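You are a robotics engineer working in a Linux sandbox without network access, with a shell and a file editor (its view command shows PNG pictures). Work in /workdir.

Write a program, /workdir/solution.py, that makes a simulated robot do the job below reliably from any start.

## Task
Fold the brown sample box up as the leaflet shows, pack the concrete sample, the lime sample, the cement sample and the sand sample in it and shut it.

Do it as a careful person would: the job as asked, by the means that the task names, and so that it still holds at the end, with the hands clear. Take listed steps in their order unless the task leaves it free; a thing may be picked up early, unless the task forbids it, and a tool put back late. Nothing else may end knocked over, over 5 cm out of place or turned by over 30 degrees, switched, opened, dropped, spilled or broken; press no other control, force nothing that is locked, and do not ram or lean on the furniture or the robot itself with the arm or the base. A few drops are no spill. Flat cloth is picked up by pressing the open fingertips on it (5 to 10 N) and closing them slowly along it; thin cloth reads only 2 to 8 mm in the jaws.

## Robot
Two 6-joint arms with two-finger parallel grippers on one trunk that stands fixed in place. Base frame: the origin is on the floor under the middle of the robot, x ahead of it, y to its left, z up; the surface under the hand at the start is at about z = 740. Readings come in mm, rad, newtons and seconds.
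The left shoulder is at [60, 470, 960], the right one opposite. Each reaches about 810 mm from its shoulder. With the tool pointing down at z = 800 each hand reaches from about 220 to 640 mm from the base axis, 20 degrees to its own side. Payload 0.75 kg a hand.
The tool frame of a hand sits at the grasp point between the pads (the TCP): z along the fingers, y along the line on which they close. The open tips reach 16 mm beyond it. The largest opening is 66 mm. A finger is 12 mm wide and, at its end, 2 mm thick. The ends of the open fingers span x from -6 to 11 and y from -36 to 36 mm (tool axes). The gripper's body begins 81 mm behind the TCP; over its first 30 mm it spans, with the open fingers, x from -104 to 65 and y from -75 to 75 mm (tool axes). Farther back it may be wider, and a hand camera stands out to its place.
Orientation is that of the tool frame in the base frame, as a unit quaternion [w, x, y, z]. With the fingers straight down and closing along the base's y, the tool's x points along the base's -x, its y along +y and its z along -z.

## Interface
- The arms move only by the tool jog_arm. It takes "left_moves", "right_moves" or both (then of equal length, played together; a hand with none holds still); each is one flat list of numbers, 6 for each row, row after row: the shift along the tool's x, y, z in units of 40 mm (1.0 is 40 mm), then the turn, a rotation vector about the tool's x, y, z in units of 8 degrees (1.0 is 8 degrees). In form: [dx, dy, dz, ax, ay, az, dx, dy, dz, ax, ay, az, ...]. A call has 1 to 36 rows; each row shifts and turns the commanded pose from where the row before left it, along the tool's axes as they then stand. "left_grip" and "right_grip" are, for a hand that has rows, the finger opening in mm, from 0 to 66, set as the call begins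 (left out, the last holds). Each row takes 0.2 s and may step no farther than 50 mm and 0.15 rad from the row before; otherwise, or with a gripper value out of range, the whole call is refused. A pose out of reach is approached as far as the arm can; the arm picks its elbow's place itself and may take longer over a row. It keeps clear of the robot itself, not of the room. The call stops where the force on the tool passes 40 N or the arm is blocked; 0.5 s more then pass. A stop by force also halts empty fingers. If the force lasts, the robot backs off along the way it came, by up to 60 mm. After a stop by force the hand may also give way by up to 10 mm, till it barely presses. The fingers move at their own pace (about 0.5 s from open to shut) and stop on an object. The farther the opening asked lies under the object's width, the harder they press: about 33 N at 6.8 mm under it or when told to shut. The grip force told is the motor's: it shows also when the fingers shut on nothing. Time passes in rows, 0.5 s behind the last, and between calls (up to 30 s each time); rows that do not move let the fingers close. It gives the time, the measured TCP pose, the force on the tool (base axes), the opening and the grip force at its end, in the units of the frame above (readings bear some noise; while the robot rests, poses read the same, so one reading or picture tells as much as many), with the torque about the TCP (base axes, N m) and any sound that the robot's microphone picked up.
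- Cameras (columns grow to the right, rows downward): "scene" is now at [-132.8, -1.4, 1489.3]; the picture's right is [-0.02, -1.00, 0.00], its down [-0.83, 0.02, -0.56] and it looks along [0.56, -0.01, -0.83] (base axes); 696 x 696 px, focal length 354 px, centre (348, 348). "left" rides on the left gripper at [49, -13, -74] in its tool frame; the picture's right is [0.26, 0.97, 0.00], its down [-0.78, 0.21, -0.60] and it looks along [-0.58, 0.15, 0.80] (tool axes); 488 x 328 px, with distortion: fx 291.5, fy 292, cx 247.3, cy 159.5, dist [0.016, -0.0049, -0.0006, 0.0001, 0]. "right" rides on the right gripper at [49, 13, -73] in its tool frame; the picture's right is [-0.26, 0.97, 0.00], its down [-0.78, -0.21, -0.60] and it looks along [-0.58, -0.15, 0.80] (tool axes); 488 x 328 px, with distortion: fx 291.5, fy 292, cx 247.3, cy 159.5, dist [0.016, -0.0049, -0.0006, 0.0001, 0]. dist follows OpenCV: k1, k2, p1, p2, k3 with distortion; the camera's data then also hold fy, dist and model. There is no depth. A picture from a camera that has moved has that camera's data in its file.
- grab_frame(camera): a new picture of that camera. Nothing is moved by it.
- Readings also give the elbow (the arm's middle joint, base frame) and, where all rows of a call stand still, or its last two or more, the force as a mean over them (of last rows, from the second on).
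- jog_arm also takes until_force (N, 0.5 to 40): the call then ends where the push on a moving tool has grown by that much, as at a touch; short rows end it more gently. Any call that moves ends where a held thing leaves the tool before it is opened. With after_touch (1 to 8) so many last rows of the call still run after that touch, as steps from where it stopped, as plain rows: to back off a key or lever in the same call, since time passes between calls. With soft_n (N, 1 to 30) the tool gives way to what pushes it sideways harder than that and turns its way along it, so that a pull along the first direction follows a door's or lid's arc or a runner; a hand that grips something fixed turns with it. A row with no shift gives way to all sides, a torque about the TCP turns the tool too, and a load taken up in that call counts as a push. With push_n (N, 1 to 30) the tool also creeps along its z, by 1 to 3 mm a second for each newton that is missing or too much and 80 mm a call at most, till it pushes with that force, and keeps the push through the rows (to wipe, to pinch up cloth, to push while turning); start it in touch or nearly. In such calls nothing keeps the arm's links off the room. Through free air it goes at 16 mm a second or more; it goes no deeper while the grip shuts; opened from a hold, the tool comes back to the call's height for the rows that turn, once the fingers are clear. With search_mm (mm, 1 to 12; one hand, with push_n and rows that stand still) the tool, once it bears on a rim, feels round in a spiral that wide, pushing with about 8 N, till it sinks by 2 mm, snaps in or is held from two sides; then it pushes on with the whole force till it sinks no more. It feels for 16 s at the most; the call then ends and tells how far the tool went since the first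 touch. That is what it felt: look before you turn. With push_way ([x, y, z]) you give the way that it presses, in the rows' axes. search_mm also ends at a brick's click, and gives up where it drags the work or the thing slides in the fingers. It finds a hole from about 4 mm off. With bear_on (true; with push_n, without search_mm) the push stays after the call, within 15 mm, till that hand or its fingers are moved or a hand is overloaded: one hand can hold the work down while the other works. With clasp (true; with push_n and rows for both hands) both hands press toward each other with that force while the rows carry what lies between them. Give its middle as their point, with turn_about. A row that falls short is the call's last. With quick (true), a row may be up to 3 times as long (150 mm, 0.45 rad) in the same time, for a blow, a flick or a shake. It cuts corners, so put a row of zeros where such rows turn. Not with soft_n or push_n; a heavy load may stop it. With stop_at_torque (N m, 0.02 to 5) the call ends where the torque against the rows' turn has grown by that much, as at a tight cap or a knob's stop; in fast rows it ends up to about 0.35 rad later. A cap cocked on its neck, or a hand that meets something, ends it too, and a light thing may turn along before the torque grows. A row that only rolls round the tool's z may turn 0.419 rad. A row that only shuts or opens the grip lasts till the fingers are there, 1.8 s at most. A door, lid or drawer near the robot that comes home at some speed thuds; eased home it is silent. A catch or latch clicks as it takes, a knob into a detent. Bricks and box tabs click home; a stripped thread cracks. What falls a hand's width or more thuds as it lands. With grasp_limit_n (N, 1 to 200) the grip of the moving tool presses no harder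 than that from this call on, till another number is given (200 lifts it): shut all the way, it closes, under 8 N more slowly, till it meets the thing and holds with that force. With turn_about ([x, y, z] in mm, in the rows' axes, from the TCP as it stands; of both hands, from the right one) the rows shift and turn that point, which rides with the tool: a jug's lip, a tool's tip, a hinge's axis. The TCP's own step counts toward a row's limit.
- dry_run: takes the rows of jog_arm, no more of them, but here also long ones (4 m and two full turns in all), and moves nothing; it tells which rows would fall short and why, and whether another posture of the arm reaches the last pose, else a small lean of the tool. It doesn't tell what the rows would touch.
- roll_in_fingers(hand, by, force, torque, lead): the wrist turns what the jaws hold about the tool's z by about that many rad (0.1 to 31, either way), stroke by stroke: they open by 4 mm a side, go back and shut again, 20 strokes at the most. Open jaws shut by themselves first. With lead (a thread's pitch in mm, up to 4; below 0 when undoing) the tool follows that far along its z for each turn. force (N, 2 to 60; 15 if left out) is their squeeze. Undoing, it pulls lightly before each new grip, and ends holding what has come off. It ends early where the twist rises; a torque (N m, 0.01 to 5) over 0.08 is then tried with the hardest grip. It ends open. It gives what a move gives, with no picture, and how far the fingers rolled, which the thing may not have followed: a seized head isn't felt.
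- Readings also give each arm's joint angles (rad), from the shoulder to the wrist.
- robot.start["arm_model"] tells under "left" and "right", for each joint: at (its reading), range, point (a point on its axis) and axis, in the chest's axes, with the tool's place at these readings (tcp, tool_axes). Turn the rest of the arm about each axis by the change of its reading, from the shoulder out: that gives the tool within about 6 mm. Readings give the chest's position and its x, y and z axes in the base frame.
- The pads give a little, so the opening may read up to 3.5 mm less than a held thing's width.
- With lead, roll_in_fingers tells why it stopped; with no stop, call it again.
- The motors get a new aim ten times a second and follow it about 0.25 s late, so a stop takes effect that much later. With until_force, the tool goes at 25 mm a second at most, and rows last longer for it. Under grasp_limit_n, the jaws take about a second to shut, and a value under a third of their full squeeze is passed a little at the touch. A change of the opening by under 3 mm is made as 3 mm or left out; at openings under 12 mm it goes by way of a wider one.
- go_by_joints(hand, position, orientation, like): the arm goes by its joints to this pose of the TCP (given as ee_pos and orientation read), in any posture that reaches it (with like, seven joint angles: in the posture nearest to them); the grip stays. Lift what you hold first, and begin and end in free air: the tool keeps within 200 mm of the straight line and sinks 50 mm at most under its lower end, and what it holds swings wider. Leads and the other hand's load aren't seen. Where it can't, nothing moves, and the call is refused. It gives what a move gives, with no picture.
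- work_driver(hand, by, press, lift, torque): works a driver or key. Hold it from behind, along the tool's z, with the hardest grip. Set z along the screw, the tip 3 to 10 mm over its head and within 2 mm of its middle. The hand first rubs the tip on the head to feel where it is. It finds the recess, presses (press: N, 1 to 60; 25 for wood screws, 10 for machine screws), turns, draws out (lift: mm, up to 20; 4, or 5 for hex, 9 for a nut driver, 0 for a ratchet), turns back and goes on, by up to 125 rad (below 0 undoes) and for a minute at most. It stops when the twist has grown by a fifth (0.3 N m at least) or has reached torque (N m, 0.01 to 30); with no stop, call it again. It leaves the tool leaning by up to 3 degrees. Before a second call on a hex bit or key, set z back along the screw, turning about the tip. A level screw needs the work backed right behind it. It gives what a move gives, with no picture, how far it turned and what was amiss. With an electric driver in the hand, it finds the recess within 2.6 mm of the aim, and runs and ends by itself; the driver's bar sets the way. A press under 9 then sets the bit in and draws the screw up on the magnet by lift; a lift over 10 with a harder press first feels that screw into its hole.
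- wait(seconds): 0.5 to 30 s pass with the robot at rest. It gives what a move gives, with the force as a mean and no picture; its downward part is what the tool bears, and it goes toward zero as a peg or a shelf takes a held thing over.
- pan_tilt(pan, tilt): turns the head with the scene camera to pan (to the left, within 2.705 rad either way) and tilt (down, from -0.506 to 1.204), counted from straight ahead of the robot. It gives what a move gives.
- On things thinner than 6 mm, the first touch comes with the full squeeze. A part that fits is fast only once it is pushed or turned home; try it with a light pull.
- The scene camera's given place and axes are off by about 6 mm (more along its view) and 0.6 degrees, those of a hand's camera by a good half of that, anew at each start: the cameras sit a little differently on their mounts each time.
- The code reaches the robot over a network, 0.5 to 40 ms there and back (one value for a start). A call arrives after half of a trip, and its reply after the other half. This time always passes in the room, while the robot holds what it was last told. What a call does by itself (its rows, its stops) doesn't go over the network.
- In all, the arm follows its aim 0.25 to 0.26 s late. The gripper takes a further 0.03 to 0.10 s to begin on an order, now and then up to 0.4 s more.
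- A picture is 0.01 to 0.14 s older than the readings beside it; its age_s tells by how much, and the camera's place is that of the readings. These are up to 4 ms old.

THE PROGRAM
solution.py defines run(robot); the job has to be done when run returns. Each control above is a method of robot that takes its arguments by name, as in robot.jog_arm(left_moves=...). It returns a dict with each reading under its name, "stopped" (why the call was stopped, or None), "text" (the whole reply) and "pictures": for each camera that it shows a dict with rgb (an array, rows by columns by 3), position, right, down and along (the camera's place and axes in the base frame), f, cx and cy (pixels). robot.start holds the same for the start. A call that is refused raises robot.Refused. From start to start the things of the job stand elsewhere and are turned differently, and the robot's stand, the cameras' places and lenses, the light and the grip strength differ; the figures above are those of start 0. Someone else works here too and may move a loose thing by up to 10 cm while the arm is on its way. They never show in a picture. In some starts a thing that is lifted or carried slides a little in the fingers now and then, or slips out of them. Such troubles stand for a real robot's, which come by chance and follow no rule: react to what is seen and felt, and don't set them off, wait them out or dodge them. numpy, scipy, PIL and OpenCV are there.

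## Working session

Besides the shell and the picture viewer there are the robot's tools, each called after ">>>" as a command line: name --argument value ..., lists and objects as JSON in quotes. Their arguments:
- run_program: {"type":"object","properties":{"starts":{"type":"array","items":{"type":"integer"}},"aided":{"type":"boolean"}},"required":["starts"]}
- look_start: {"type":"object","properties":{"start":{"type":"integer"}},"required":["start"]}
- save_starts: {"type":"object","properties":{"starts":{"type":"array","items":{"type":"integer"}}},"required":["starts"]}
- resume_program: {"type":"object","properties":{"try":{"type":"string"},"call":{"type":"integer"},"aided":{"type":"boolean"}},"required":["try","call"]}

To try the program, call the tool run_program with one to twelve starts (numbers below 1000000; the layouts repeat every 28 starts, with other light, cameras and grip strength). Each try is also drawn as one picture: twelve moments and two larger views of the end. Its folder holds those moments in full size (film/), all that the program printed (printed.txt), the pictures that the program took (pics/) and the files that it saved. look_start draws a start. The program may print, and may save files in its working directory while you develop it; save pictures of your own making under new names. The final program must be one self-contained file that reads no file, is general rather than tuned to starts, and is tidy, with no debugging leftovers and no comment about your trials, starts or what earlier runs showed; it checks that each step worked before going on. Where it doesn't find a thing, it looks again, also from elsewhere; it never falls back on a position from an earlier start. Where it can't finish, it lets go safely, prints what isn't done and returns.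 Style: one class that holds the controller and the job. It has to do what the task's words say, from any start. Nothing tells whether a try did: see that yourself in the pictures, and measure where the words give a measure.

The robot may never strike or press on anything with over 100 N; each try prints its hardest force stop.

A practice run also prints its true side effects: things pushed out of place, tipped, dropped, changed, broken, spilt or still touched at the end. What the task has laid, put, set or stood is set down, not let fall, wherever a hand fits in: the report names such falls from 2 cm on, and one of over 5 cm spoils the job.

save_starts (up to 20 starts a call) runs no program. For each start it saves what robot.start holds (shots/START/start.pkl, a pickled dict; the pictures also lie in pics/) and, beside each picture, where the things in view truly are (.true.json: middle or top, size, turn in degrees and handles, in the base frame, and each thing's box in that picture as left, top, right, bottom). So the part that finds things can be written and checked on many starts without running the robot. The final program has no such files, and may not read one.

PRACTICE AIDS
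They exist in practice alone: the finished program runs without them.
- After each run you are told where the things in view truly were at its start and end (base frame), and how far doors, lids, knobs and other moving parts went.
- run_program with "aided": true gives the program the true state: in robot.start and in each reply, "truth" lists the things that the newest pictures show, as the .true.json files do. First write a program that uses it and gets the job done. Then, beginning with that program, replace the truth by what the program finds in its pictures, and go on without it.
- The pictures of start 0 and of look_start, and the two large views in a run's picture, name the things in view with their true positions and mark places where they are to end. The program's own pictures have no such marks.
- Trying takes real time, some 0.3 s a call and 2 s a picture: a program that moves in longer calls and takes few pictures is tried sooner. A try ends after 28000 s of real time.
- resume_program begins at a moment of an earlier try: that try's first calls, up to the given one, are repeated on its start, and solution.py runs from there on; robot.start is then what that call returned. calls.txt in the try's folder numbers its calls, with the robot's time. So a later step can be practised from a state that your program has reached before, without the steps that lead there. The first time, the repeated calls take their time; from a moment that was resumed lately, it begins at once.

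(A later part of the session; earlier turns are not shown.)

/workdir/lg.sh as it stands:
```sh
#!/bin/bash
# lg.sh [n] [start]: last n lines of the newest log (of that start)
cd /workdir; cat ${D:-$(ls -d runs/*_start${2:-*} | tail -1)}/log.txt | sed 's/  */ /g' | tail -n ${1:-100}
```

```bash
cd /workdir && cat src/e_tools.py src/f_carry.py
```

```text
    # ---------------------------------------------------------------- working on the box

    def aim(self, point, axes, offset=TIP, force=ZERO):
        """An aim given in the box frame."""
        return self.at(*point), self.box_axes() @ axes, np.array(offset, float), self.box_axes() @ force

    def point_of(self, hand):
        """Where the tool's aimed point truly is."""
        tcp, axes = self.true_pose(hand)
        return tcp + axes @ self.aimed[hand][2]

    def own_side(self, hand):
        """The direction in the box frame that points to the hand's own side."""
        return -V if hand == self.front_hand else V

    def near_side(self):
        """The sign of u on the box's side that is nearer to the robot."""
        return -1 if abs(wrap(self.box[2])) < 90 else 1

    def least_lean(self, hand, aims_at, lean=0, reach=REACH):
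        """The least lean, from this one on, at which the hand reaches all of aims_at(lean)."""
        while lean < 46 and max(self.stretch(hand, aim) for aim in aims_at(lean)) > reach:
            lean += 2
        return lean

    def come_down(self, hand, aim, width):
        """Go to an aim in free air from above."""
        self.travel({hand: aim}, {hand: width})
        if not self.holding_down:
            self.confirm_box()
        self.move({hand: aim})
        self.settle(hand)

    def confirm_box(self, tolerance=4):
        """Make sure that the box still lies where it was last seen."""
        before = self.box.copy()
        if self.track([self.look('scene')]) < .6 or abs((self.box - before) * [1, 1, 2]).max() > tolerance:
            raise RuntimeError('the box has moved')

    def hold_down(self, hand, u, v, lean, force=18):
        """Keep the box in place with the shut fingertips of one hand."""
        def press(lean, z=CARD, force=0):
            return self.aim((u, v, z), leaning(towards, lean), (8, 0, 16), -UP * force)

        for inwards in np.arange(0, 1, .1):
            towards = unit(self.own_side(hand) + U * self.near_side() * inwards)
            if self.stretch(hand, press(44)) < REACH - 20:
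                break
        lean = self.least_lean(hand, lambda lean: [press(lean)], lean, REACH - 20)
        self.bear_down(hand, press(lean, CARD, force))

    def bear_down(self, hand, aim, width=0):
        """Set the fingertips down on an aim, and keep the box in place with its force."""
        self.park(*(set(HANDS) - {hand}))
        self.come_down(hand, (aim[0] + 17 * UP, *aim[1:3], ZERO), width)
        self.move({hand: [(aim[0] + UP, *aim[1:3], ZERO), aim]}, step=8)
        self.holding_down = hand, aim
        self.confirm_box(8)

    def finger(self, hand, v, z, width, tilt, push=0., lift=0.):
        """An aim on the box's middle line for a hand whose fingers close along v, with its top tilted to its
        own side. It is for the point between the tips that lies `width` / 2 towards that side."""
        outwards = self.own_side(hand)
        axes = leaning(U * self.near_side(), 0, outwards, tilt)
        return self.aim((0, v, z), axes, (2.5, width / 2 * np.sign(axes[:, 1] @ outwards), 16), UP * lift - outwards * push)

    def braced(self, force):
        """The holding hand's aim, with this force in the box frame besides its press."""
        hand, (point, axes, offset, press) = self.holding_down
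        return {hand: (point, axes, offset, press + self.box_axes() @ force)}

    def lift_off(self, *hands):
        """Ease off sideways first, so that nothing is flung or dragged, then lift the hands."""
        paths = {}
        for hand in hands:
            point, axes, offset, force = self.aimed[hand]
            rest = np.r_[self.point_of(hand)[:2], point[2]], axes, offset
            paths[hand] = [(*rest, force * UP), (*rest, ZERO), self.above((*rest, ZERO), point[2] - TABLE + 25)]
        self.move(paths, step=15)
        if self.holding_down and self.holding_down[0] in hands:
            self.holding_down = None

    def clear_view(self):
        """Let go of the box, park both hands and take a scene picture."""
        if self.holding_down:
            self.lift_off(self.holding_down[0])
        self.park(*HANDS)
        return self.look('scene')

    def inspect(self, hand, u, v, bearing=None, elevation=56, distance=250):
        """A picture of a place on the box from a hand's camera, by default from the hand's own side."""
        bearing = self.box[2] + (90 * self.own_side(hand)[1] if bearing is None else bearing)
        for lower in range(0, 31, 3):
            aim = self.viewing_aim(hand, self.at(u, v, 20), bearing, elevation - lower, distance + 5 * lower)
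            if self.stretch(hand, aim) < REACH:
                break
        self.travel({hand: aim}, {hand: OPEN}, height=min(aim[0][2] - TABLE, 110))
        self.wait(.5)
        return self.look(hand)

    def disagreement(self, views, options):
        """For each option (box pose, folds): the area in mm2 on which it is at odds with the views."""
        wrong = np.zeros(len(options))
        frames = [panel_frames(*option) for option in options]
        for view in views:
            points = np.vstack([on_panels(frame, RIM_PANEL[::4], RIM[::4, :3]) for frame in frames])
            size = np.array(view['card'].shape[::-1])
            low, high = (np.clip(bound(project(view, points), 0), 0, size - 1).astype(int) for bound in (np.min, np.max))
            stride = 1 if view['camera'] == 'scene' else 3
            pixels = np.mgrid[low[0]:high[0]:stride, low[1]:high[1]:stride].reshape(2, -1).T
            card = np.clip(view['card'][pixels[:, 1], pixels[:, 0]] * 1.3 - .15, 0, 1)
            pixels, card = pixels[np.isfinite(card)], card[np.isfinite(card)]
            area = (stride * np.linalg.norm(self.at(0, 0, 0) - view['eye']) / view['focal'][0]) ** 2
            wrong += [abs(shows_card(view, frame, pixels) - card).sum() * area for frame in frames]
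        return wrong

    def measure(self, views, *names):
        """Find the angles of these folds, which may be far from what is expected of them."""
        for name in names:
            angles = np.r_[self.folds.get(name, 0), np.arange(0, 121, 15)]
            wrong = self.disagreement(views, [(self.box, {**self.folds, name: angle}) for angle in angles])
            self.folds[name] = angles[np.argmin(wrong + 2 * abs(angles - angles[0]))]
        return self.track(views, names)

    def locate_box(self, view, least=.5):
        """Find the box anew, also if it has been pushed away."""
        if self.track([view], shift=6) > .8:
            return
        if not any(angle > 20 for angle in self.folds.values()):
            share = self.find_blank(view)
        else:
            for span, twist in ((80, 24), (40, 12), (20, 6), (10, 3)):
                poses = [self.box + np.multiply(step, [span, span, twist]) for step in np.array([*np.ndindex(3, 3, 3)]) - 1]
                self.box = poses[self.disagreement([view], [(pose, self.folds) for pose in poses]).argmin()]
            share = self.track([view], shift=10, radii=(20, 12, 6, 3))
        if share < least:
            raise RuntimeError('the box is not where it can be made out')

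    def working_pose(self, side=0):
        """Where the box should lie for work on its near (-1) or far (1) side, or on its middle (0):
        the least and the greatest x, and y and yaw."""
        yaw = 0 if self.near_side() < 0 else 180
        y = 65 * SIDE[self.front_hand]
        needed = np.array([[u, y + v * cos_sin(yaw)[0], TABLE + z] for v in (-150, 0, 150, 280)
                           for u, z in ((150, 0), (208, 80))]) - (0 if side > 0 else 30 * U)
        high = next((x for x in range(440, 300, -4) if self.leaflet_gap(needed + x * U).min() > 12), 300)
        low = max(394, self.table_edge + (152 if side < 0 else 95))
        if low + 12 > high:
            low, high = (high - 12, high) if side > 0 else (low, low + 12)
        return low, high, y, yaw

    def bring_box(self, side=0):
        """Slide the box to where the next fold has room."""
        for _ in range(5):
            self.locate_box(self.clear_view())
            low, high, y, yaw = self.working_pose(side)
            if low - 2 <= self.box[0] <= high + 2 and abs(self.box[1] - y) < 15 and abs(wrap(self.box[2] - yaw)) < 4:
                if not self.clear_space(self.box):
                    return
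                continue
            goal = np.array([low + 6, y, self.box[2] + wrap(yaw - self.box[2])])
            if not self.clear_space(goal):
                self.slide_box(goal)
        raise RuntimeError('the box does not stay where it is put')

    def slide_box(self, goal, press=6., friction=.5):
        """Slide the box to a pose with one hand on its floor and one on its lid."""
        start = self.box.copy()
        spots = {self.front_hand: -10 * V, self.lid_hand: 190 * V}

        def touch(hand, pose, z=CARD, force=ZERO):
            def leaned(lean):
                return point, turn(np.cross(UP, SHOULDER[hand] - point), lean) @ upright, TIP, force

            axes = turn(UP, pose[2])
            point = np.array([*pose[:2], TABLE + z]) + axes @ spots[hand]
            upright = leaning(axes @ U * self.near_side(), 0)
            return leaned(self.least_lean(hand, lambda lean: [leaned(lean)], 10, REACH - 25))

        def both(pose, z=CARD + 1, force=0., pull=0.):
            ways = {hand: touch(hand, goal)[0] - touch(hand, start)[0] for hand in HANDS}
            return {hand: touch(hand, pose, z, unit(ways[hand] + 1e-6) * pull - UP * force) for hand in HANDS}

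        self.travel(both(start), dict.fromkeys(HANDS, 0))
        self.confirm_box(8)
        self.move(both(start, 20))
        self.settle(*HANDS)
        self.move(both(start), step=8)
        self.move(both(start, force=press))
        way = [both(start + (goal - start) * t, force=press, pull=press * friction) for t in np.linspace(0, 1, 6)]
        self.move({hand: [aims[hand] for aims in way] for hand in HANDS}, step=8)
        for _ in range(6):
            misses = {hand: (way[-1][hand][0] - self.point_of(hand)) * (U + V) for hand in HANDS}
            if max(map(np.linalg.norm, misses.values())) < 4:
                break
            self.move({hand: (*self.aimed[hand][:3], self.aimed[hand][3] + miss / max(np.linalg.norm(miss), 4))
                       for hand, miss in misses.items()}, force_step=.4)
        self.lift_off(*HANDS)
        self.box = goal

    # ---------------------------------------------------------------- the samples

    def see_samples(self, view):
        """Update the places of all samples; one that is not seen is looked for with a hand's camera."""
        for name in SAMPLES:
            place = self.find_sample(view, name)
            if place is not None:
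                place = self.find_sample(view, name, place, 15)
            self.samples[name] = self.search_sample(name) if place is None else place

    def search_sample(self, name):
        for hand in HANDS:
            for x, y in ((400, 100), (450, 320), (350, 320)):
                target = np.array([x, SIDE[hand] * y, TABLE])
                self.travel({hand: self.viewing_aim(hand, target, self.bearing(hand, target), 55, 330)}, {hand: OPEN})
                self.wait(.5)
                place = self.find_sample(self.look(hand), name, target, 180)
                if place is not None:
                    self.park(hand)
                    return place
            self.park(hand)
        raise RuntimeError(f'the {name} is not to be seen')

    @staticmethod
    def in_box_frame(pose, place):
        return (turn(UP, pose[2]).T @ np.r_[place[:2] - pose[:2], 0])[:2]

    def in_the_way(self, place, goal, margin=0):
        """Whether a sample at this place would be met by the box on its way to a pose, or by the hands there."""
        areas = [(self.box + (goal - self.box) * t, 170, -200, 320) for t in np.linspace(0, 1, 5)]
        for pose, half, front, back in areas + [(goal, 215, -255, 335), (goal, 80, -325, 335)]:
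            u, v = self.in_box_frame(pose, place)
            if abs(u) < half + margin and front - margin < v < back + margin:
                return True
        return False

    def clear_space(self, goal):
        """Set aside the samples that are in the way of folding the box at this pose. Tells if there were any."""
        self.see_samples(self.look('scene'))
        names = [name for name in SAMPLES if self.in_the_way(self.samples[name], goal)]
        for name in sorted(names, key=lambda name: -abs(self.samples[name][1])):
            self.set_aside(name, goal)
        return bool(names)

    def set_aside(self, name, goal):
        """Move a sample to the nearest free spot that is within easy reach and out of the way."""
        place = self.samples[name]
        hand = HANDS[int(place[1] < 0)]
        spots = table_grid(np.arange(max(280, self.table_edge + 50), 620, 15), SIDE[hand] * np.arange(200, 505, 15))
        spots = [spot for spot in spots.reshape(-1, 3)
                 if not self.in_the_way(spot, goal, 22) and self.leaflet_gap(spot[None])[0] > 90
                 and np.linalg.norm((spot - SHOULDER[hand])[:2]) < 550
                 and all(np.linalg.norm(spot[:2] - other[:2]) > 95 for key, other in self.samples.items() if key != name)]
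        if not spots:
            raise RuntimeError(f'there is no room to set the {name} aside')
        self.carry(hand, name, min(spots, key=lambda spot: np.linalg.norm(spot[:2] - place[:2])), range(0, 360, 15))

    @staticmethod
    def grip_aim(place, bearing, lean):
        """The aim for gripping a sample that stands on this point."""
        return place + 19 * UP, leaning(np.r_[cos_sin(bearing), 0], lean), TIP - 7 * UP, ZERO

    def plan_carry(self, hand, name, source, goal, goal_bearings):
        """The hand's lean, and its bearings for taking a sample and for setting it down."""
        others = np.array([[*place[:2], TABLE + 25, 36 if key == CONCRETE else 24]
                           for key, place in self.samples.items() if key != name])

        def cost(place, bearing, lean, width):
            aim = self.grip_aim(place, bearing, lean)
            q = self.joints_for(hand, aim)
            if q is None or abs(q[5]) > 2.7 or q[4] < .3 or self.stretch(hand, self.above(aim)) > REACH - 10:
                return np.inf
            cloud = self.hand_cloud(hand, aim, width)
            gap = min((np.linalg.norm(cloud[:, None] - others[:, :3], axis=2) - others[:, 3]).min(), self.card_gap(cloud))
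            return (abs(wrap(bearing - self.bearing(hand, place))) / 10 + abs(lean) / 2 + 40 * max(abs(q[3]) - 1.2, 0)
                    + 4 * max(12 - gap, 0) + 5 * max(25 - self.clearance(hand, aim, width), 0))

        bearings = self.samples[name][2] + np.array([0, 180]) if name == CONCRETE else range(0, 360, 15)
        plans = []
        for lean in range(-24, 49, 8):
            take = min((cost(source, bearing, lean, OPEN), bearing) for bearing in bearings)
            put = min((cost(goal, bearing, lean, 52), bearing) for bearing in goal_bearings)
            plans.append((take[0] + put[0], lean, take[1], put[1]))
        if np.isinf(min(plans)[0]):
            raise RuntimeError(f'the {name} is out of reach')
        return min(plans)[1:]

    def low_route(self, hand, put):
        """The lowest way for a load to an aim: straight, or past one side of the raised lid."""
        routes = [self.route(hand, [put], CARRY_HEIGHT)]
        v = min(self.in_box_frame(self.box, self.aimed[hand][0])[1], 260)
        for u in (165, -165) if v > 70 else ():
            stops = [(self.at(u, v, CARRY_HEIGHT), *self.aimed[hand][1:]), (self.at(u, 70, CARRY_HEIGHT), *put[1:])]
            if all(self.joints_for(hand, stop) is not None and self.stretch(hand, stop) < REACH
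                   and self.clearance(hand, stop) > 25 and stop[0][0] > self.table_edge + 40 for stop in stops):
                routes.append(self.route(hand, stops + [put], CARRY_HEIGHT))
        return min(routes, key=lambda route: max(aim[0][2] for aim in route) + len(route))

    def carry(self, hand, name, goal, goal_bearings):
        """Take a sample, carry it low, and set it down on the goal."""
        self.park(*(set(HANDS) - {hand}))
        for _ in range(3):
            expected = self.samples[name]
            lean, bearing, goal_bearing = self.plan_carry(hand, name, np.r_[expected[:2], TABLE], goal, goal_bearings)
            over = self.backed(self.grip_aim(np.r_[expected[:2], TABLE], bearing, lean), 80, 30)
            self.travel({hand: over}, {hand: OPEN})
            self.move({hand: over})
            self.wait(.5)
            place = self.find_sample(self.look(hand), name, expected, 110)
            if place is None:
                raise RuntimeError(f'the {name} is no longer where it was')
            self.samples[name] = place
            if np.linalg.norm(place[:2] - expected[:2]) < 12:
                break
        if name == CONCRETE:
            bearing += wrap(2 * (place[2] - bearing)) / 2
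        take, put = self.grip_aim(np.r_[place[:2], TABLE], bearing, lean), self.grip_aim(goal, goal_bearing, lean)
        self.move({hand: self.backed(take, 35)})
        self.settle(hand)
        self.move({hand: take}, step=10)
        self.move({hand: take}, {hand: 0}, rows=6, grasp_limit_n=20)
        width = self.reading[hand + '_width']
        if abs(width - (BLOCK[1] if name == CONCRETE else 2 * JAR_RADIUS) + 1.5) > 4.5:
            raise RuntimeError(f'the {name} is not in the fingers')
        self.in_hand = hand
        self.move({hand: self.above(take, CARRY_HEIGHT)}, step=15)
        self.trim[hand] = np.zeros(6)
        self.move({hand: self.low_route(hand, put)}, step=25)
        self.settle(hand)
        if self.reading[hand + '_width'] < width - 6:
            self.in_hand = None
            raise RuntimeError(f'the {name} has slipped out')
        self.move({hand: (put[0] + 14 * UP, *put[1:])}, step=10)
        self.settle(hand)
        self.move({hand: (*put[:3], -UP)}, step=4)
        self.move({hand: self.aimed[hand]}, {hand: width + 10}, rows=3, grasp_limit_n=200)
        self.in_hand = None
        self.move({hand: self.above(put, 80)}, step=15)
        self.samples[name] = np.r_[goal[:2], goal_bearing]

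    def packed(self, name):
        u, v = self.in_box_frame(self.box, self.samples[name])
        return abs(u) < 72 and -50 < v < 50

    def pack(self):
        """Set the samples in two rows, each hand filling the row on its own side, the block first."""
        self.locate_box(view := self.clear_view())
        self.see_samples(view)
        for _ in range(len(SAMPLES) + 2):
            loose = [name for name in SAMPLES if not self.packed(name)]
            if not loose:
                return
            name = loose[0]
            hand = HANDS[int(self.samples[name][1] < self.at(0, 50, 0)[1])]
            taken = [self.in_box_frame(self.box, self.samples[key]) for key in SAMPLES if key not in loose]
            rows = (-21, 27) if name == CONCRETE else (-23, 33)
            cells = [(u * self.near_side(), v) for v in rows[::1 if hand == self.front_hand else -1] for u in (37, -40)]
            free = [cell for cell in cells if all(np.linalg.norm(other - cell) > 35 for other in taken)]
            if not free:
                raise RuntimeError(f'there is no room in the box for the {name}')
            if np.linalg.norm(self.samples[name][:2] - SHOULDER[hand][:2]) > 620:
                self.set_aside(name, self.box)
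            bearings = self.box[2] + np.arange(0, 360, 180 if name == CONCRETE else 15)
            self.carry(hand, name, self.at(*free[0], CARD), bearings)
            self.locate_box(view := self.clear_view())
            self.see_samples(view)
        raise RuntimeError('the samples do not all stand in the box')
```

```bash
cd /workdir && cat src/g_fold.py src/h_shut.py
```

```text
    # ---------------------------------------------------------------- folding

    def raise_panel(self, hand, name, hinge, outwards, width, top, dwell, push=6.5, opening=OPEN, lean=0):
        """Get one open finger under a panel, lifting it by its edge first if it lies flat, and bend
        it over to `top` degrees for `dwell` seconds, so that it springs back to the angle wanted."""
        hinge, radius, now = np.array([*hinge, 0.]), width - 13, self.folds.get(name, 0)
        towards = np.cross(UP, outwards)
        towards *= np.sign(towards @ self.box_axes().T @ (SHOULDER[hand] - self.at(*hinge)))

        def finger(out, z, pull=0., lift=0., tilt=12, lean=None):
            lean = leaned if lean is None else lean
            axes = leaning(towards, lean, outwards, tilt)
            offset = (2.5 + min(5.5, .55 * lean), opening / 2 * np.sign(axes[:, 1] @ outwards), 16)
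            return self.aim(hinge + outwards * out + UP * z, axes, offset, UP * lift - outwards * pull)

        def under(angle, share):
            (c, s), force = cos_sin(angle), share * 300 * np.radians(.45 * angle + 7) / radius
            return finger(radius * c + 2 * s, radius * s - 2 * c + 1.5, force * s, force * c,
                          np.interp(angle, (60, 140), (12, 24)))

        def lift_edge(push):
            self.come_down(hand, finger(width + (30 if name == 'front wall' else 5), 12), opening)
            self.move({hand: [finger(width + 5, -1), finger(width + 5, -1, 0, -4)]}, step=6)
            self.move({hand: finger(width, -1, push, -2), **self.braced(outwards * (push - 3.5))}, step=2, force_step=2)
            lifts = [(c * width, s * width - 1, c * push + 2 * s, 2 * c - s * push)
                     for c, s in map(cos_sin, range(5, 46, 5))]
            self.move({hand: [finger(*lift) for lift in lifts]}, step=3.5)
            slip = (self.aimed[hand][0] - self.point_of(hand)) @ self.box_axes() @ outwards
            self.move({hand: finger(width + 5, width * .45), **self.braced(ZERO)}, step=6)
            self.folds[name] = 19 if slip < 14 else 0
            self.track([self.look('scene')])
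            return self.folds[name]

        leaned = self.least_lean(hand, lambda lean: [finger(width + 10, 0, lean=lean), finger(-radius, 10, lean=lean)], lean)
        if now >= 12:
            self.come_down(hand, finger(width * cos_sin(min(now, 90))[0] + 10, 12), opening)
        elif not any(lift_edge(push + more) for more in (0, 2, 4)):
            raise RuntimeError('the finger slips off the edge of the card')
        if now < 40:
            self.move({hand: [finger(width + 5, 0), finger(width - 3, 0, 1)]
                       + [under(angle, .5) for angle in (15, 30, 45)]}, step=5)
        angles = [*range(int(max(60, now)), int(min(top, 150)) - 5, 15)] + [min(top, 150)] * (3 if top < 150 else 1)
        self.lead(hand, [under(angle, .5) for angle in angles])
        if top > 150:
            self.move({hand: finger(-radius, 5, 0, -8, 24)}, step=4)
        self.wait(dwell)
        self.trim[hand] = np.zeros(6)
        self.move({hand: [under(angle, 0) for angle in np.arange(top - 15, 59, -15)]
                   + [finger(width * .7 + 8, radius), finger(width * .7 + 8, 90)]}, step=12)

    def check_folds(self, hand, u, v, least, elevation=56):
        """Look at the folds being made, also with a hand's camera aimed at this place."""
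        self.locate_box(scene := self.clear_view())
        self.measure([scene, self.inspect(hand, u, v, elevation=elevation)], *self.folding)
        if min(self.folds[name] for name in self.folding) < least:
            raise RuntimeError('the card has sprung back too far')

    def fold_side(self, far):
        """Raise the near (-1) or the far (1) side."""
        s = -far * self.near_side()
        name, = self.folding = [('side', s)]
        self.bring_box(far)
        self.hold_down(self.lid_hand, -50 * s, 10, 38)
        self.raise_panel(self.front_hand, name, (91.5 * s, 0), U * s, 44, 144, 30)
        self.folds[name] = 83
        self.check_folds(self.front_hand, 40 * s, -20, 78)

    def fold_ear(self, hand, name):
        """Swing an ear of a side in with the open fingers, then pinch it against the side to crease it."""
        along, outwards, gap = self.own_side(hand), U * name[1], 22 if hand == self.front_hand else 15

        def finger(out, ahead, width, tilt=0, z=12, lean=None):
            axes = leaning(along, leaned if lean is None else lean, outwards, tilt)
            return self.aim(outwards * (91.5 + out) + along * (68.2 + ahead) + UP * z, axes,
                            (2.5, width / 2 * np.sign(axes[:, 1] @ outwards), 16))

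        def swung(angle, radius, width, tilt=0):
            c, s = cos_sin(angle)
            return finger(2 * c - radius * s, radius * c + 7 * s, width, tilt)

        leaned = self.least_lean(hand, lambda lean: [finger(22, 44, OPEN, 8, lean=lean), finger(-25, -30, -OPEN, lean=lean),
                                                     finger(4, -30, 15, lean=lean)], 22)
        self.come_down(hand, finger(24, 44, OPEN, 8), OPEN)
        self.move({hand: [swung(angle, 43, OPEN, 8) for angle in range(0, 81, 20)]}, step=8)
        self.move({hand: [finger(-42, 64, OPEN, 4), finger(-20, 64, -OPEN)]}, step=20)
        self.move({hand: [swung(angle, 41, -OPEN) for angle in (40, 60, 80, 100, 120, 135)]}, step=8)
        self.move({hand: finger(3 - gap, -27, -gap)}, {hand: gap}, step=12)
        self.wait(3)
        self.move({hand: finger(-30, -24, -56)}, {hand: 56}, step=12)
        self.move({hand: [finger(-38, 12, -56), finger(-38, 20, -56, z=90)]}, step=20)
        self.folds[name] = 90

    def fold_ears(self, hand):
        """Fold the two ears on this hand's end of the box."""
        kind = 'front ear' if hand == self.front_hand else 'back ear'
        self.folding = [(kind, 1), (kind, -1)]
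        self.bring_box()
        if hand == self.front_hand:
            self.hold_down(self.lid_hand, 0, 100, 38, 12)
        else:
            self.hold_down(self.front_hand, 0, -50, 40, 12)
        for name in self.folding:
            if self.folds.get(name, 0) < 60:
                self.fold_ear(hand, name)
        self.check_folds(hand, 0, 80 * self.own_side(hand)[1], 60)

    def crease_wall_top(self, push=6.5):
        """Push the front panels up by their edge until the wall top's crease gives, and bend that over."""
        hand, edge, finger = self.front_hand, -162.7, partial(self.finger, self.front_hand)
        self.come_down(hand, finger(edge - 5, 12, OPEN, 15), OPEN)
        self.move({hand: [finger(edge - 5, -1, OPEN, 15), finger(edge - 5, -1, OPEN, 15, 0, -4)]}, step=6)
        self.move({hand: finger(edge, -1, OPEN, 15, push, -1), **self.braced(-V * push / 2)}, step=2, force_step=2)
        path = []
        for bend in range(2, 15, 2):
            out, z = sum(length * cos_sin(bend * share) for length, share in ((43, 1), (6.7, 1.85), (41.4, 2.6)))
            c, s = cos_sin(1.8 * bend)
            path.append(finger(-70 - out, z - 1, OPEN, 15, push * c + .7 * s, .7 * c - push * s))
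        self.move({hand: path}, step=2, force_step=9)
        self.move({hand: [finger(-142, 35, OPEN, 15, 4), finger(-130, 40, OPEN, 15, 2.5)], **self.braced(-V)}, step=3)
        self.lead(hand, [finger(v, z, OPEN, 15, 2.5) for v, z in ((-125, 42), (-117, 43), (-111, 43), (-110, 43))], 3)
        self.trim[hand] = np.zeros(6)
        self.move({hand: [finger(-120, 40, OPEN, 15), finger(-150, 32, OPEN, 15), finger(-150, 70, OPEN, 15)],
                   **self.braced(ZERO)}, step=12)

    def roll_front(self):
        """Roll the inner wall over the ears with the inner finger while the outer one keeps the front
        wall upright, then pinch the double wall."""
        hand, finger = self.front_hand, partial(self.finger, self.front_hand)
        self.come_down(hand, finger(-112, 65, -54, 50), 54)
        self.move({hand: [finger(v, z, -54, 50, push) for v, z, push in
                          ((-95, 65, 0), (-80, 66, 1), (-62, 66, 1.5), (-50, 66, 2.5))]}, step=5)
        for outer, inner in (((-74, 26), (-42, 65)), ((-74, 26), (-42, 65)), ((-73, 22), (-38, 54)),
                             ((-73, 18), (-37, 45)), ((-73, 15), (-37, 36)), ((-73, 12), (-39, 27)),
                             ((-73, 9), (-41, 16)), ((-73, 7), (-44, 7))):
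            across = np.subtract(inner, outer)
            self.make_up(hand)
            self.move({hand: finger(*np.add(inner, outer) / 2, 0, np.degrees(np.arctan2(*across[::-1])), 2, -1)},
                      {hand: np.hypot(*across)}, step=4, rows=2)
        self.trim[hand] = np.zeros(6)
        for width in (25, 21, 17, 13, 9):
            self.move({hand: finger(width / 2 - 73, 11 - width / 6, 0, 0)}, {hand: width}, step=4, rows=2)
        for tilt in (0, 5, 0, 8, 0):
            self.move({hand: finger(-68.5, 10, 0, tilt)}, {hand: 0}, rows=4)
            if self.reading[hand + '_width'] < 10.5 and not tilt:
                break
        self.move({hand: finger(-68.5, 10, 0, 0, 0, -12)}, rows=2)
        for limit in (15, 8):
            self.move({hand: self.aimed[hand]}, {hand: 0}, rows=4, grasp_limit_n=limit)
        self.move({hand: finger(-68.5, 10, 0, 0)}, {hand: 24}, rows=3, grasp_limit_n=200)
        self.move({hand: finger(-68.5, 80, 0, 0)}, step=15)

    def choose_shape(self, views, names, shapes):
        """Take up those angles of the named folds that agree best with the views."""
        shapes = [self.folds | dict(zip(names, angles)) for angles in shapes]
        self.folds = shapes[self.disagreement(views, [(self.box, shape) for shape in shapes]).argmin()]

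    def see_front(self, views):
        """Find how far the front wall has got, starting from the shapes that it can take on its way."""
        self.choose_shape(views, FRONT, ((0, 0, 0), (0, 25, 0), (0, 48, 0), (0, 0, 45), (25, 0, 0), (25, 48, 0),
                                         (44, 0, 0), (44, 48, 0), (50, 48, 28), (50, 48, 55), (90, 90, 90)))
        self.track(views, [] if self.folds['inner wall'] == 90 else FRONT)

    def fold_front(self):
        """Raise the front wall and roll its top and the inner wall over the ears."""
        self.folding = FRONT
        self.bring_box()
        if self.folds.get('inner wall') == 90:
            return
        self.hold_down(self.lid_hand, 0, 55, 44)
        if self.folds.get('wall top', 0) < 15 and self.folds.get('front wall', 0) < 15:
            self.crease_wall_top()
            self.see_front([self.look('scene')])
            if sum(self.folds[name] for name in FRONT) < 30:
                raise RuntimeError('the finger slips off the edge of the card')
        if self.folds['front wall'] < 35:
            self.raise_panel(self.front_hand, 'front wall', (0, -71.6), -V, 45, 78, 1)
            self.see_front([self.look('scene')])
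            if self.folds['front wall'] < 25:
                raise RuntimeError('the front wall has not come up')
        self.roll_front()
        self.see_front([self.clear_view()])
        if self.folds['inner wall'] != 90:
            raise RuntimeError('the inner wall has sprung out')

    def click_front(self):
        """Press the top of the double wall, then over each of its tabs, until both have clicked into the floor."""
        hand = self.front_hand

        def press(u, z, force=0):
            return self.aim((u, -66, z), leaning(-V, 0), TIP, -UP * force)

        self.locate_box(self.clear_view())
        for u in (0, 40, -40):
            self.come_down(hand, press(u, 58), 40)
            self.move({hand: press(u, 47)}, step=5)
            for force in (5, 10, 15, 20):
                self.move({hand: press(u, 46, force)}, rows=2)
            self.move({hand: [press(u, 47), press(u, 90)]})
            if self.clicks >= 2:
                return
        raise RuntimeError('the tabs have not clicked')

    def fold_wing(self, far):
        """Raise the lid's near (-1) or far (1) wing."""
        s = -far * self.near_side()
        name, = self.folding = [('wing', s)]
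        self.bring_box(far)
        self.hold_down(self.front_hand, -35 * s, 166, 44)
        self.raise_panel(self.lid_hand, name, (87 * s, 188), U * s, 36.5, 170, 1, 8.5)
        self.folds[name] = 90
        self.check_folds(self.lid_hand, 40 * s, 190, 80)

    def fold_flap(self):
        self.folding = ['flap']
        self.bring_box()
        self.hold_down(self.front_hand, -10 * self.near_side(), 185, 44)
        self.raise_panel(self.lid_hand, 'flap', (10 * self.near_side(), 247.8), V, 34.2, 105, 1, 12, 26, 14)
        self.folds['flap'] = 60
        self.check_folds(self.lid_hand, 0, 230, 45, 75)
    # ---------------------------------------------------------------- the lid

    def behind_lid(self, wall, lid, along, width, tilt, force):
        """An aim for a fingertip of the lid hand on the back of the lid, `along` from its hinge,
        with the back wall and the lid at these angles over the table."""
        way, normal = cos_sin(lid), cos_sin(lid + 90)
        v, z = np.array([71.7, CARD / 2]) + 43.1 * cos_sin(wall) + along * way - normal * CARD / 2
        return self.finger(self.lid_hand, v, z, width, tilt, -force * normal[0], force * normal[1])

    def lid_end(self):
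        """The place (v, z) of the crease between the lid and its flap."""
        wall = self.folds.get('back wall', 0)
        return np.array([71.7, 0]) + 43.1 * cos_sin(wall) + 133 * cos_sin(wall + self.folds.get('lid', 0))

    def see_lid(self, views):
        """Find the angles of the back wall and the lid, which may be far from what is expected of them."""
        sprung = [(wall, lid) for wall in range(0, 57, 14) for lid in range(0, 57, 14)]
        self.choose_shape(views, self.folding, sprung + [(70, 70), (75, 90), (88, 78), (88, 92)])
        self.track(views, self.folding)

    def raise_back_wall(self):
        """Lift the lid by its flap until it leaves room for a finger under it, then push it up until
        the back wall stands against the ears."""
        hand = self.lid_hand

        def by_flap(angle, force):
            point, axes, offset, lift = self.behind_lid(angle * .8, angle * 1.06, 134, OPEN, 34 + angle / 5, force)
            return point, axes, offset, lift - self.box_axes() @ np.r_[0, cos_sin(angle)] * force * 1.5

        def under(angle, share):
            bend = self.folds.get('lid', 0)
            lid = angle + bend + share * (.64 * max(bend, 0) + 10)
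            return self.behind_lid(angle, lid, 112, OPEN, np.interp(angle, (30, 90), (45, 30)), 1.2 * share)

        self.folding = ['back wall', 'lid']
        self.bring_box()
        self.bear_down(self.front_hand, self.finger(self.front_hand, -10, CARD, 0, 20, 0, -15))
        if self.lid_end()[1] < 15:
            self.come_down(hand, self.finger(hand, 280, 16, OPEN, 34), OPEN)
            self.move({hand: [self.finger(hand, 263, 5, OPEN, 34), self.finger(hand, 251, 3, OPEN, 34, 2)]}, step=5)
            self.move({hand: [by_flap(angle, 1.2) for angle in range(5, 46, 5)]}, step=8)
            self.move({hand: [by_flap(angle, 0) for angle in (35, 25, 15)] + [self.finger(hand, 275, 25, OPEN, 45)]}, step=12)
            self.see_lid([self.look('scene')])
        v, z = self.lid_end()
        self.come_down(hand, self.finger(hand, v + 32, max(z - 20, 12), OPEN, 45), OPEN)
        self.move({hand: [self.finger(hand, v + ahead, max(z - 25, 3), OPEN, 45) for ahead in (10, -18)]}, step=8)
        rest = self.folds.get('back wall', 0)
        self.move({hand: [under(angle, min((angle - rest) / 15, 1)) for angle in np.linspace(rest + 5, 70, 7)]}, step=8)
        self.lead(hand, [under(angle, 1) for angle in (78, 86, 91, 91)])
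        self.wait(5)
        self.trim[hand] = np.zeros(6)
        self.move({hand: [under(angle, 0) for angle in (80, 65, 50, 35)] + [self.backed(under(35, 0), 90)]}, step=15)
        self.folds['back wall'] = 42
        self.see_lid([self.clear_view()])
        if self.folds['back wall'] < 30:
            raise RuntimeError('the back wall has not come up')

    def cupped(self, tilt, push):
        """The lid hand's aim with its outer fingertip behind the back wall; the less it is tilted,
        the lower its inner fingertip holds the lid."""
        return self.finger(self.lid_hand, 72, 38, OPEN, tilt, push, -3)

    def lay_lid_over(self):
        """Push the lid up and over with the inner finger until the outer one backs the wall."""
        hand, wall, bend = self.lid_hand, self.folds['back wall'], max(self.folds.get('lid', 0), 0)
        self.come_down(hand, self.finger(hand, self.lid_end()[0] + 85, 90, -70, 45), OPEN)
        way = [self.behind_lid(angle, angle * 1.1 + bend, 105, -70, 45, 1)
               for angle in np.linspace(wall - 10, 90, 6) if angle + bend < 100]
        way += [self.behind_lid(91, lid, along, -70, 45, 3) for lid, along in ((108, 100), (112, 58), (125, 58), (138, 58))
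                if lid > 90 + bend]
        self.move({hand: way}, step=10)
        self.lead(hand, [self.cupped(tilt, 2) for tilt in (42, 34, 28, 24, 24)])
        self.folds.update({'back wall': 90, 'lid': 70})
        self.track([self.look('scene')], ['lid'])

    def tuck_flap(self):
        """Bend the flap in past the front wall, and lower it into the box."""
        front, back, finger = self.front_hand, self.lid_hand, partial(self.finger, self.front_hand)

        def tuck(v, z, push=0, lift=0):
            return finger(v, z, -38, 62, push, lift)

        self.move({front: [finger(-68, 46, -36, 56), tuck(-75, 54), tuck(-100, 60), tuck(-95, 82), tuck(-74, 74)]}, step=12)
        self.settle(front)
        self.move({front: [tuck(-69, 69, 2), tuck(-63, 66, 5), tuck(-58, 66, 6)],
                   back: [self.cupped(23, push) for push in (3, 6, 7)]}, step=3, force_step=1.5)
        self.move({front: [tuck(-58, z, 6, -3) for z in (61, 56, 52)],
                   back: [self.cupped(tilt, 7) for tilt in (19, 15, 12)]}, step=3)
        self.move({front: tuck(-66, 52), back: self.cupped(12, 1)}, step=3, force_step=2)
        self.move({front: [tuck(-90, 54), finger(-90, 85, -38, 50)]}, step=12)
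        self.folds.update({'lid': 82, 'flap': 88})

    def press_lid(self):
        """Press the lid's end flush with the walls, give the creases time to set, and let go."""
        front, back = self.front_hand, self.lid_hand
        self.come_down(front, self.finger(front, -48, 85, 0, 45), 0)
        self.lead(front, [self.finger(front, -48, z, 0, 45, 0, -3) for z in (58, 50, 47.5, 47.5)])
        self.wait(20)
        if self.holding_down:
            self.move({back: [self.finger(back, 82, 42, OPEN, 14), self.finger(back, 100, 100, OPEN, 14)]}, step=10)
        self.lift_off(front)
        self.folds.update({'back wall': 88, 'lid': 92})

    def shut(self):
        """Shut the lid, and see that it stays so."""
        if self.folds['back wall'] < 30:
            self.raise_back_wall()
        self.locate_box(self.clear_view())
        if self.folds['back wall'] < 75:
            self.bear_down(self.front_hand, self.finger(self.front_hand, -68, 46, -36, 56, 0, -10), 36)
            self.lay_lid_over()
            self.tuck_flap()
        self.press_lid()
        self.wait(10)
        self.see_lid([self.clear_view(), self.inspect(self.lid_hand, 0, 20, elevation=35)])
        self.park(*HANDS)
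        if self.folds['back wall'] < 80 or self.folds['back wall'] + self.folds['lid'] < 174:
            raise RuntimeError('the lid has not stayed shut')
```

```bash
cd /workdir && cat src/x_run.py dev.py job.py mk.py; for s in 0 5; do echo "=== $s"; ./lg.sh 30 $s | cut -c1-170; done
```

```text
    # ---------------------------------------------------------------- the job

    def let_go(self):
        """After a mishap: set down what is held, open the fingers, draw the hands back and park them."""
        if self.in_hand and self.reading[self.in_hand + '_width'] > 25:
            point, axes, offset, _ = self.aimed[self.in_hand]
            with suppress(RuntimeError):
                self.move({self.in_hand: (np.r_[point[:2], TABLE + 20], axes, offset, ZERO)}, step=5, until_force=20)
        self.holding_down = self.in_hand = None
        for hand in HANDS:
            tcp, axes = self.true_pose(hand)
            here = self.aimed[hand] = tcp + axes @ TIP, axes, TIP, ZERO
            self.trim[hand] = np.zeros(6)
            if here[0][2] < TABLE + 100 or self.card_gap(self.hand_cloud(hand, here)) < 15:
                width = self.reading[hand + '_width']
                self.move({hand: here}, {hand: min(width + 10, OPEN) if width > 3 else 0}, rows=3, grasp_limit_n=200)
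                self.move({hand: [self.backed(here, 45), self.above(self.backed(here, 45), 130)]}, step=15)
        self.park(*HANDS)

    def take_stock(self):
        """Find the box again, and how far the folds that were being made have got."""
        for _ in range(2 if self.folding else 0):
            scene = self.look('scene')
            self.locate_box(scene, .3)
            if self.folding == FRONT:
                self.see_front([scene])
            elif 'lid' in self.folding:
                self.see_lid([scene])
            else:
                self.measure([scene], *self.folding)

    def attempt(self, step, tries=6):
        """Do a step; if it goes wrong, let go, look and do it again. Gives the last trouble if it never works."""
        troubles, trouble = (RuntimeError, ValueError, self.robot.Refused), None
        for _ in range(tries):
            try:
                if trouble:
                    self.let_go()
                    self.take_stock()
                step()
                return None
            except troubles as error:
                trouble = error
        with suppress(*troubles):
            self.let_go()
        return trouble

    def steps(self):
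        """The job, in the leaflet's order."""
        return [('finding the flat box', self.calibrate),
                ('raising the near side', partial(self.fold_side, -1)),
                ('raising the far side', partial(self.fold_side, 1)),
                ('folding the front ears in', lambda: self.fold_ears(self.front_hand)),
                ('folding the back ears in', lambda: self.fold_ears(self.lid_hand)),
                ('rolling the front wall over the ears', self.fold_front),
                ('clicking its tabs home', self.click_front),
                ('raising the near wing', partial(self.fold_wing, -1)),
                ('raising the far wing', partial(self.fold_wing, 1)),
                ('raising the flap', self.fold_flap),
                ('raising the back wall', self.raise_back_wall),
                ('packing the samples', self.pack),
                ('shutting the lid', self.shut)]

    def do_job(self):
        steps = self.steps()
        for i, (_, step) in enumerate(steps):
            if trouble := self.attempt(step):
                print(f'Stopped, as {trouble}. Not done: {", ".join(name for name, _ in steps[i:])}.')
                return
        print('The box is folded, packed and shut.')


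def run(robot):
    BoxPacker(robot).do_job()


# ======================================================== dev harness
import pickle, traceback, time
np.set_printoptions(precision=1, suppress=True, linewidth=220)
LOG = []
def log(*a):
    LOG.append(' '.join(str(x) for x in a)); open('log.txt', 'w').write('\n'.join(LOG) + '\n')
def short(n): return n.replace('brown sample box', '').strip()
ABBR = {'left side': 'S-', 'right side': 'S+', 'left back ear': 'BE-', 'right back ear': 'BE+', 'left front ear': 'FE-', 'right front ear': 'FE+',
        'front wall': 'fw', 'wall top': 'wt', 'inner wall': 'iw', 'back wall': 'bw', 'lid': 'lid', 'left lid wing': 'W-', 'right lid wing': 'W+', 'lid flap': 'fl'}
class Dev(BoxPacker):
    split = (); tries = 3; folding = []
    def __init__(s, robot):
        s.calls = 0; s.stage = 0; s.T = {}; s.seen = {}; s.shown = {}; s.quiet = False; s.tag = ''
        class Cnt:
            def __getattr__(_, k):
                f = getattr(robot, k)
                if not callable(f): return f
                def g(**kw): s.calls += 1; return f(**kw)
                return g
        if 'STATE' in globals():
            s.robot = Cnt(); s.reading = {}; s.in_step = True; s.__dict__.update(pickle.loads(STATE)); s.pics = []
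            if 'clock' not in s.reading: s.reading = {'text': '', 'stopped': None}; s.wait(.5)
        else: super().__init__(Cnt()); s.note(robot.start)
        s.states = {}; s.pics = []
    def note(s, r):
        super().note(r); s.seen = {short(t['name']): t for t in r.get('truth', [])}; s.T.update(s.seen)
    def state(s):
        o = ''
        if '' in s.T:
            t = s.T['']; b = (*t['centre'][:2], t['yaw'], t['tilt'])
            if s.shown.get('b') is None or np.abs(np.array(b) - s.shown['b']).max() > .6: o += f"box({b[0]:.0f},{b[1]:.0f},{b[2]:.1f},t{b[3]:.0f}) "; s.shown['b'] = np.array(b)
        for n, t in s.seen.items():
            if 'now' in t and abs(t['now'] - s.shown.get(n, 0)) > .9: o += f"{ABBR[n]}={t['now']:.0f} "; s.shown[n] = t['now']
        return o + ' '.join(l for l in s.reading['text'].split('\n') if 'heard' in l) + (s.reading['stopped'] or '')
    def show(s, hands):
        o = f"[{s.reading['clock']:.0f}] {s.tag} "; B = s.box_axes(); I = lambda v: '(' + ','.join(f'{x:.0f}' for x in np.round(v) + 0) + ')'
        for h in hands:
            p, R = s.true_pose(h); a = s.aimed[h]; at = p + R @ a[2]
            o += f"{h[0]}{I(B.T @ (at - s.at(0, 0, 0)))}e{I(B.T @ (at - a[0]))}"
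            if s.reading[h + '_width'] < 64: o += f"w{s.reading[h + '_width']:.0f}"
            if a[3].any(): o += f"F{I(B.T @ s.reading[h + '_contact_force'])}"
            o += ' '
        log(o + s.state()); s.tag = ''
    def move(s, paths, *a, **k):
        import sys
        s.tag = s.tag or f'{sys._getframe(1).f_code.co_name}'
        n = max(len(p) if isinstance(p, list) else 1 for p in paths.values())
        if s.tag in s.split and n > 1:
            t = s.tag
            for i in range(n): s.tag = t; s.move({h: p[min(i, len(p) - 1)] if isinstance(p, list) else p for h, p in paths.items()}, *a, **k)
            return
        try: super().move(paths, *a, **k)
        finally:
            if not s.quiet and (s.tag not in ('travel', 'settle', 'come_down') or s.reading['stopped']): s.show(paths)
            elif not s.quiet and (t := s.state()): log(s.tag, t)
            s.tag = ''
    def wait(s, t):
        super().wait(t)
        if not s.quiet and t > 1: log(f'wait{t}', s.state())
    def view_of(s, c, p):
        v = super().view_of(c, p); s.pics.append((c, p, {k: x for k, x in s.reading.items() if k not in ('pictures', 'text')}, s.calls, s.box.copy(), dict(s.folds), dict(s.T))); return v
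    def track(s, views, free=(), **k):
        r = super().track(views, free, **k)
        if not s.quiet: log('track', [v['camera'] for v in views], f'{r:.2f}', s.box, ' '.join(f'{n}={s.folds[n]:.0f}' for n in free), s.state())
        return r
    def go(s, steps):
        try:
            for i, f in enumerate(steps + [None]):
                if i < s.stage: continue
                s.stage = i
                s.states[i] = (s.calls, pickle.dumps({**{k: v for k, v in s.__dict__.items() if k not in ('robot', 'reading', 'states', 'pics', 'split')}, 'reading': {k: v for k, v in s.reading.items() if k not in ('pictures', 'truth', 'arm_model')}}))
                log(f'=== stage {i} after call {s.calls}')
                def g():
                    try: s.quiet = i == 0; f()
                    except Exception as e: s.quiet = False; log('TROUBLE', ' < '.join(x.name for x in traceback.extract_tb(e.__traceback__)[:0:-1] if x.name not in ('move', 'jog'))[:90], repr(e)[:200]); raise
                    s.quiet = False
                    if i == 0: log('shares', min(s.shares), s.box, s.state(), s.table_edge, s.leaflet)
                if f and (t := s.attempt(g, s.tries)): log('GAVE UP', t); return
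        except Exception: log(traceback.format_exc(limit=-3)[-500:])
        finally: pickle.dump(s.states, open('states.pkl', 'wb')); pickle.dump(s.pics, open('pics.pkl', 'wb'))
def run(robot):
    s=Dev(robot); s.split=()
    s.go([f for _,f in s.steps()])
import sys,pickle,glob
src=''.join(open(f).read() for f in sorted(glob.glob('src/[a-y]_*.py')))+open('dev.py').read()
if len(sys.argv)>2:
    S=pickle.load(open(f'runs/{sys.argv[1]}/states.pkl','rb')); c,b=S[int(sys.argv[2])]; src+=f'STATE={b!r}\n'; print('resume at call',c)
open('solution.py','w').write(src+open('job.py').read()); compile(open('solution.py').read(),'s','exec')
=== 0
=== stage 0 after call 0
shares 0.8235294117647058 [388.7 -77.1 -5.5] box(389,-81,-6.0,t0) 221.0 (array([701.8, 18. , 740. ]), array([0.1, 1. , 0. ]), np.float64(221.17301192033693))
=== stage 1 after call 61
track ['scene'] 1.00 [388.7 -77.1 -5.5] 
[107] carry r(-31,-251,99)e(0,0,0) 
[109] carry r(-3,-234,54)e(0,0,0) 
[112] carry r(-5,-235,20)e(-2,-1,1) 
[115] carry r(-5,-236,19)e(-2,-2,0)w39 
[116] carry r(-3,-234,73)e(0,0,0)w16 stopped in row 3 (right hand): the held thing left the tool; the commanded pose is now the measured one
TROUBLE carry < set_aside < clear_space < bring_box < fold_side RuntimeError('stopped in row 3 (right hand): the held thing left the tool; the commanded pose is now the m
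d thing left the tool; the commanded pose is now the measured one

During handling of the above exception, another exception occurred:

Traceback (most recent call last):
 File "solution.py", line 1676, in go
 if f and (t := s.attempt(g, s.tries)): log('GAVE UP', t); return
 ~~~~~~~~~^^^^^^^^^^^^
 File "solution.py", line 1564, in attempt
 except troubles as error:
TypeError: catching classes that do not inherit from BaseException is not allowed

=== 5
[275] slide_box l(-22,189,6)e(1,3,2)w0F(2,-1,-1) r(-4,-10,3)e(-6,3,-1)w0F(-1,-3,4) box(417,-63,-5.0,t0) 
[277] lift_off l(-22,190,30)e(1,1,1)w0 r(-5,-13,23)e(-1,-3,-6)w0 box(418,-63,-5.0,t0) 
track ['scene'] 0.99 [418.9 -61.8 -4.2] 
track ['scene'] 0.98 [418.8 -62. -4.2] 
[286] slide_box l(3,191,19)e(3,1,-1)w0 r(-2,-10,22)e(-2,0,2)w0 
[289] slide_box l(0,188,8)e(0,-2,4)w0 r(4,-5,7)e(4,4,3)w0 
[290] slide_box l(0,189,4)e(0,-1,0)w0F(1,0,8) r(4,-6,4)e(4,4,0)w0F(-5,-7,11) 
[291] slide_box l(-16,181,5)e(-7,-6,1)w0F(9,-3,4) r(11,-13,3)e(5,0,-1)w0F(-6,1,10) box(422,-68,-1.0,t0) 
[292] slide_box l(-18,181,4)e(-9,-6,0)w0F(4,-2,0) r(12,-13,3)e(6,0,-1)w0F(-1,4,9) box(423,-69,-1.0,t0) 
[294] slide_box l(-18,181,5)e(-9,-6,1)w0F(-1,-1,3) r(12,-13,4)e(6,0,0)w0F(-3,-1,7) 
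[295] slide_box l(-17,181,5)e(-8,-6,1)w0F(1,-4,4) r(11,-13,3)e(5,-1,0)w0F(0,0,8) 
[296] slide_box l(-15,184,5)e(-7,-3,1)w0F(-1,-4,3) r(11,-13,3)e(5,-1,-1)w0F(2,0,10) 
[297] slide_box l(-6,194,5)e(3,7,1)w0F(2,-3,2) r(11,-13,3)e(5,0,-1)w0F(3,0,10) box(422,-68,-1.0,t0) 
[298] slide_box l(-5,195,5)e(4,8,1)w0F(-1,0,1) r(9,-13,3)e(3,-1,-1)w0F(2,-3,10) box(421,-68,-1.0,t0) 
[300] lift_off l(-4,195,29)e(0,0,0)w0 r(11,-12,24)e(2,1,-5)w0 
TROUBLE bring_box < fold_side RuntimeError('the box does not stay where it is put')
e it is put')
RuntimeError: the box does not stay where it is put

During handling of the above exception, another exception occurred:

Traceback (most recent call last):
 File "solution.py", line 1676, in go
 if f and (t := s.attempt(g, s.tries)): log('GAVE UP', t); return
 ~~~~~~~~~^^^^^^^^^^^^
 File "solution.py", line 1564, in attempt
 except troubles as error:
TypeError: catching classes that do not inherit from BaseException is not allowed
```

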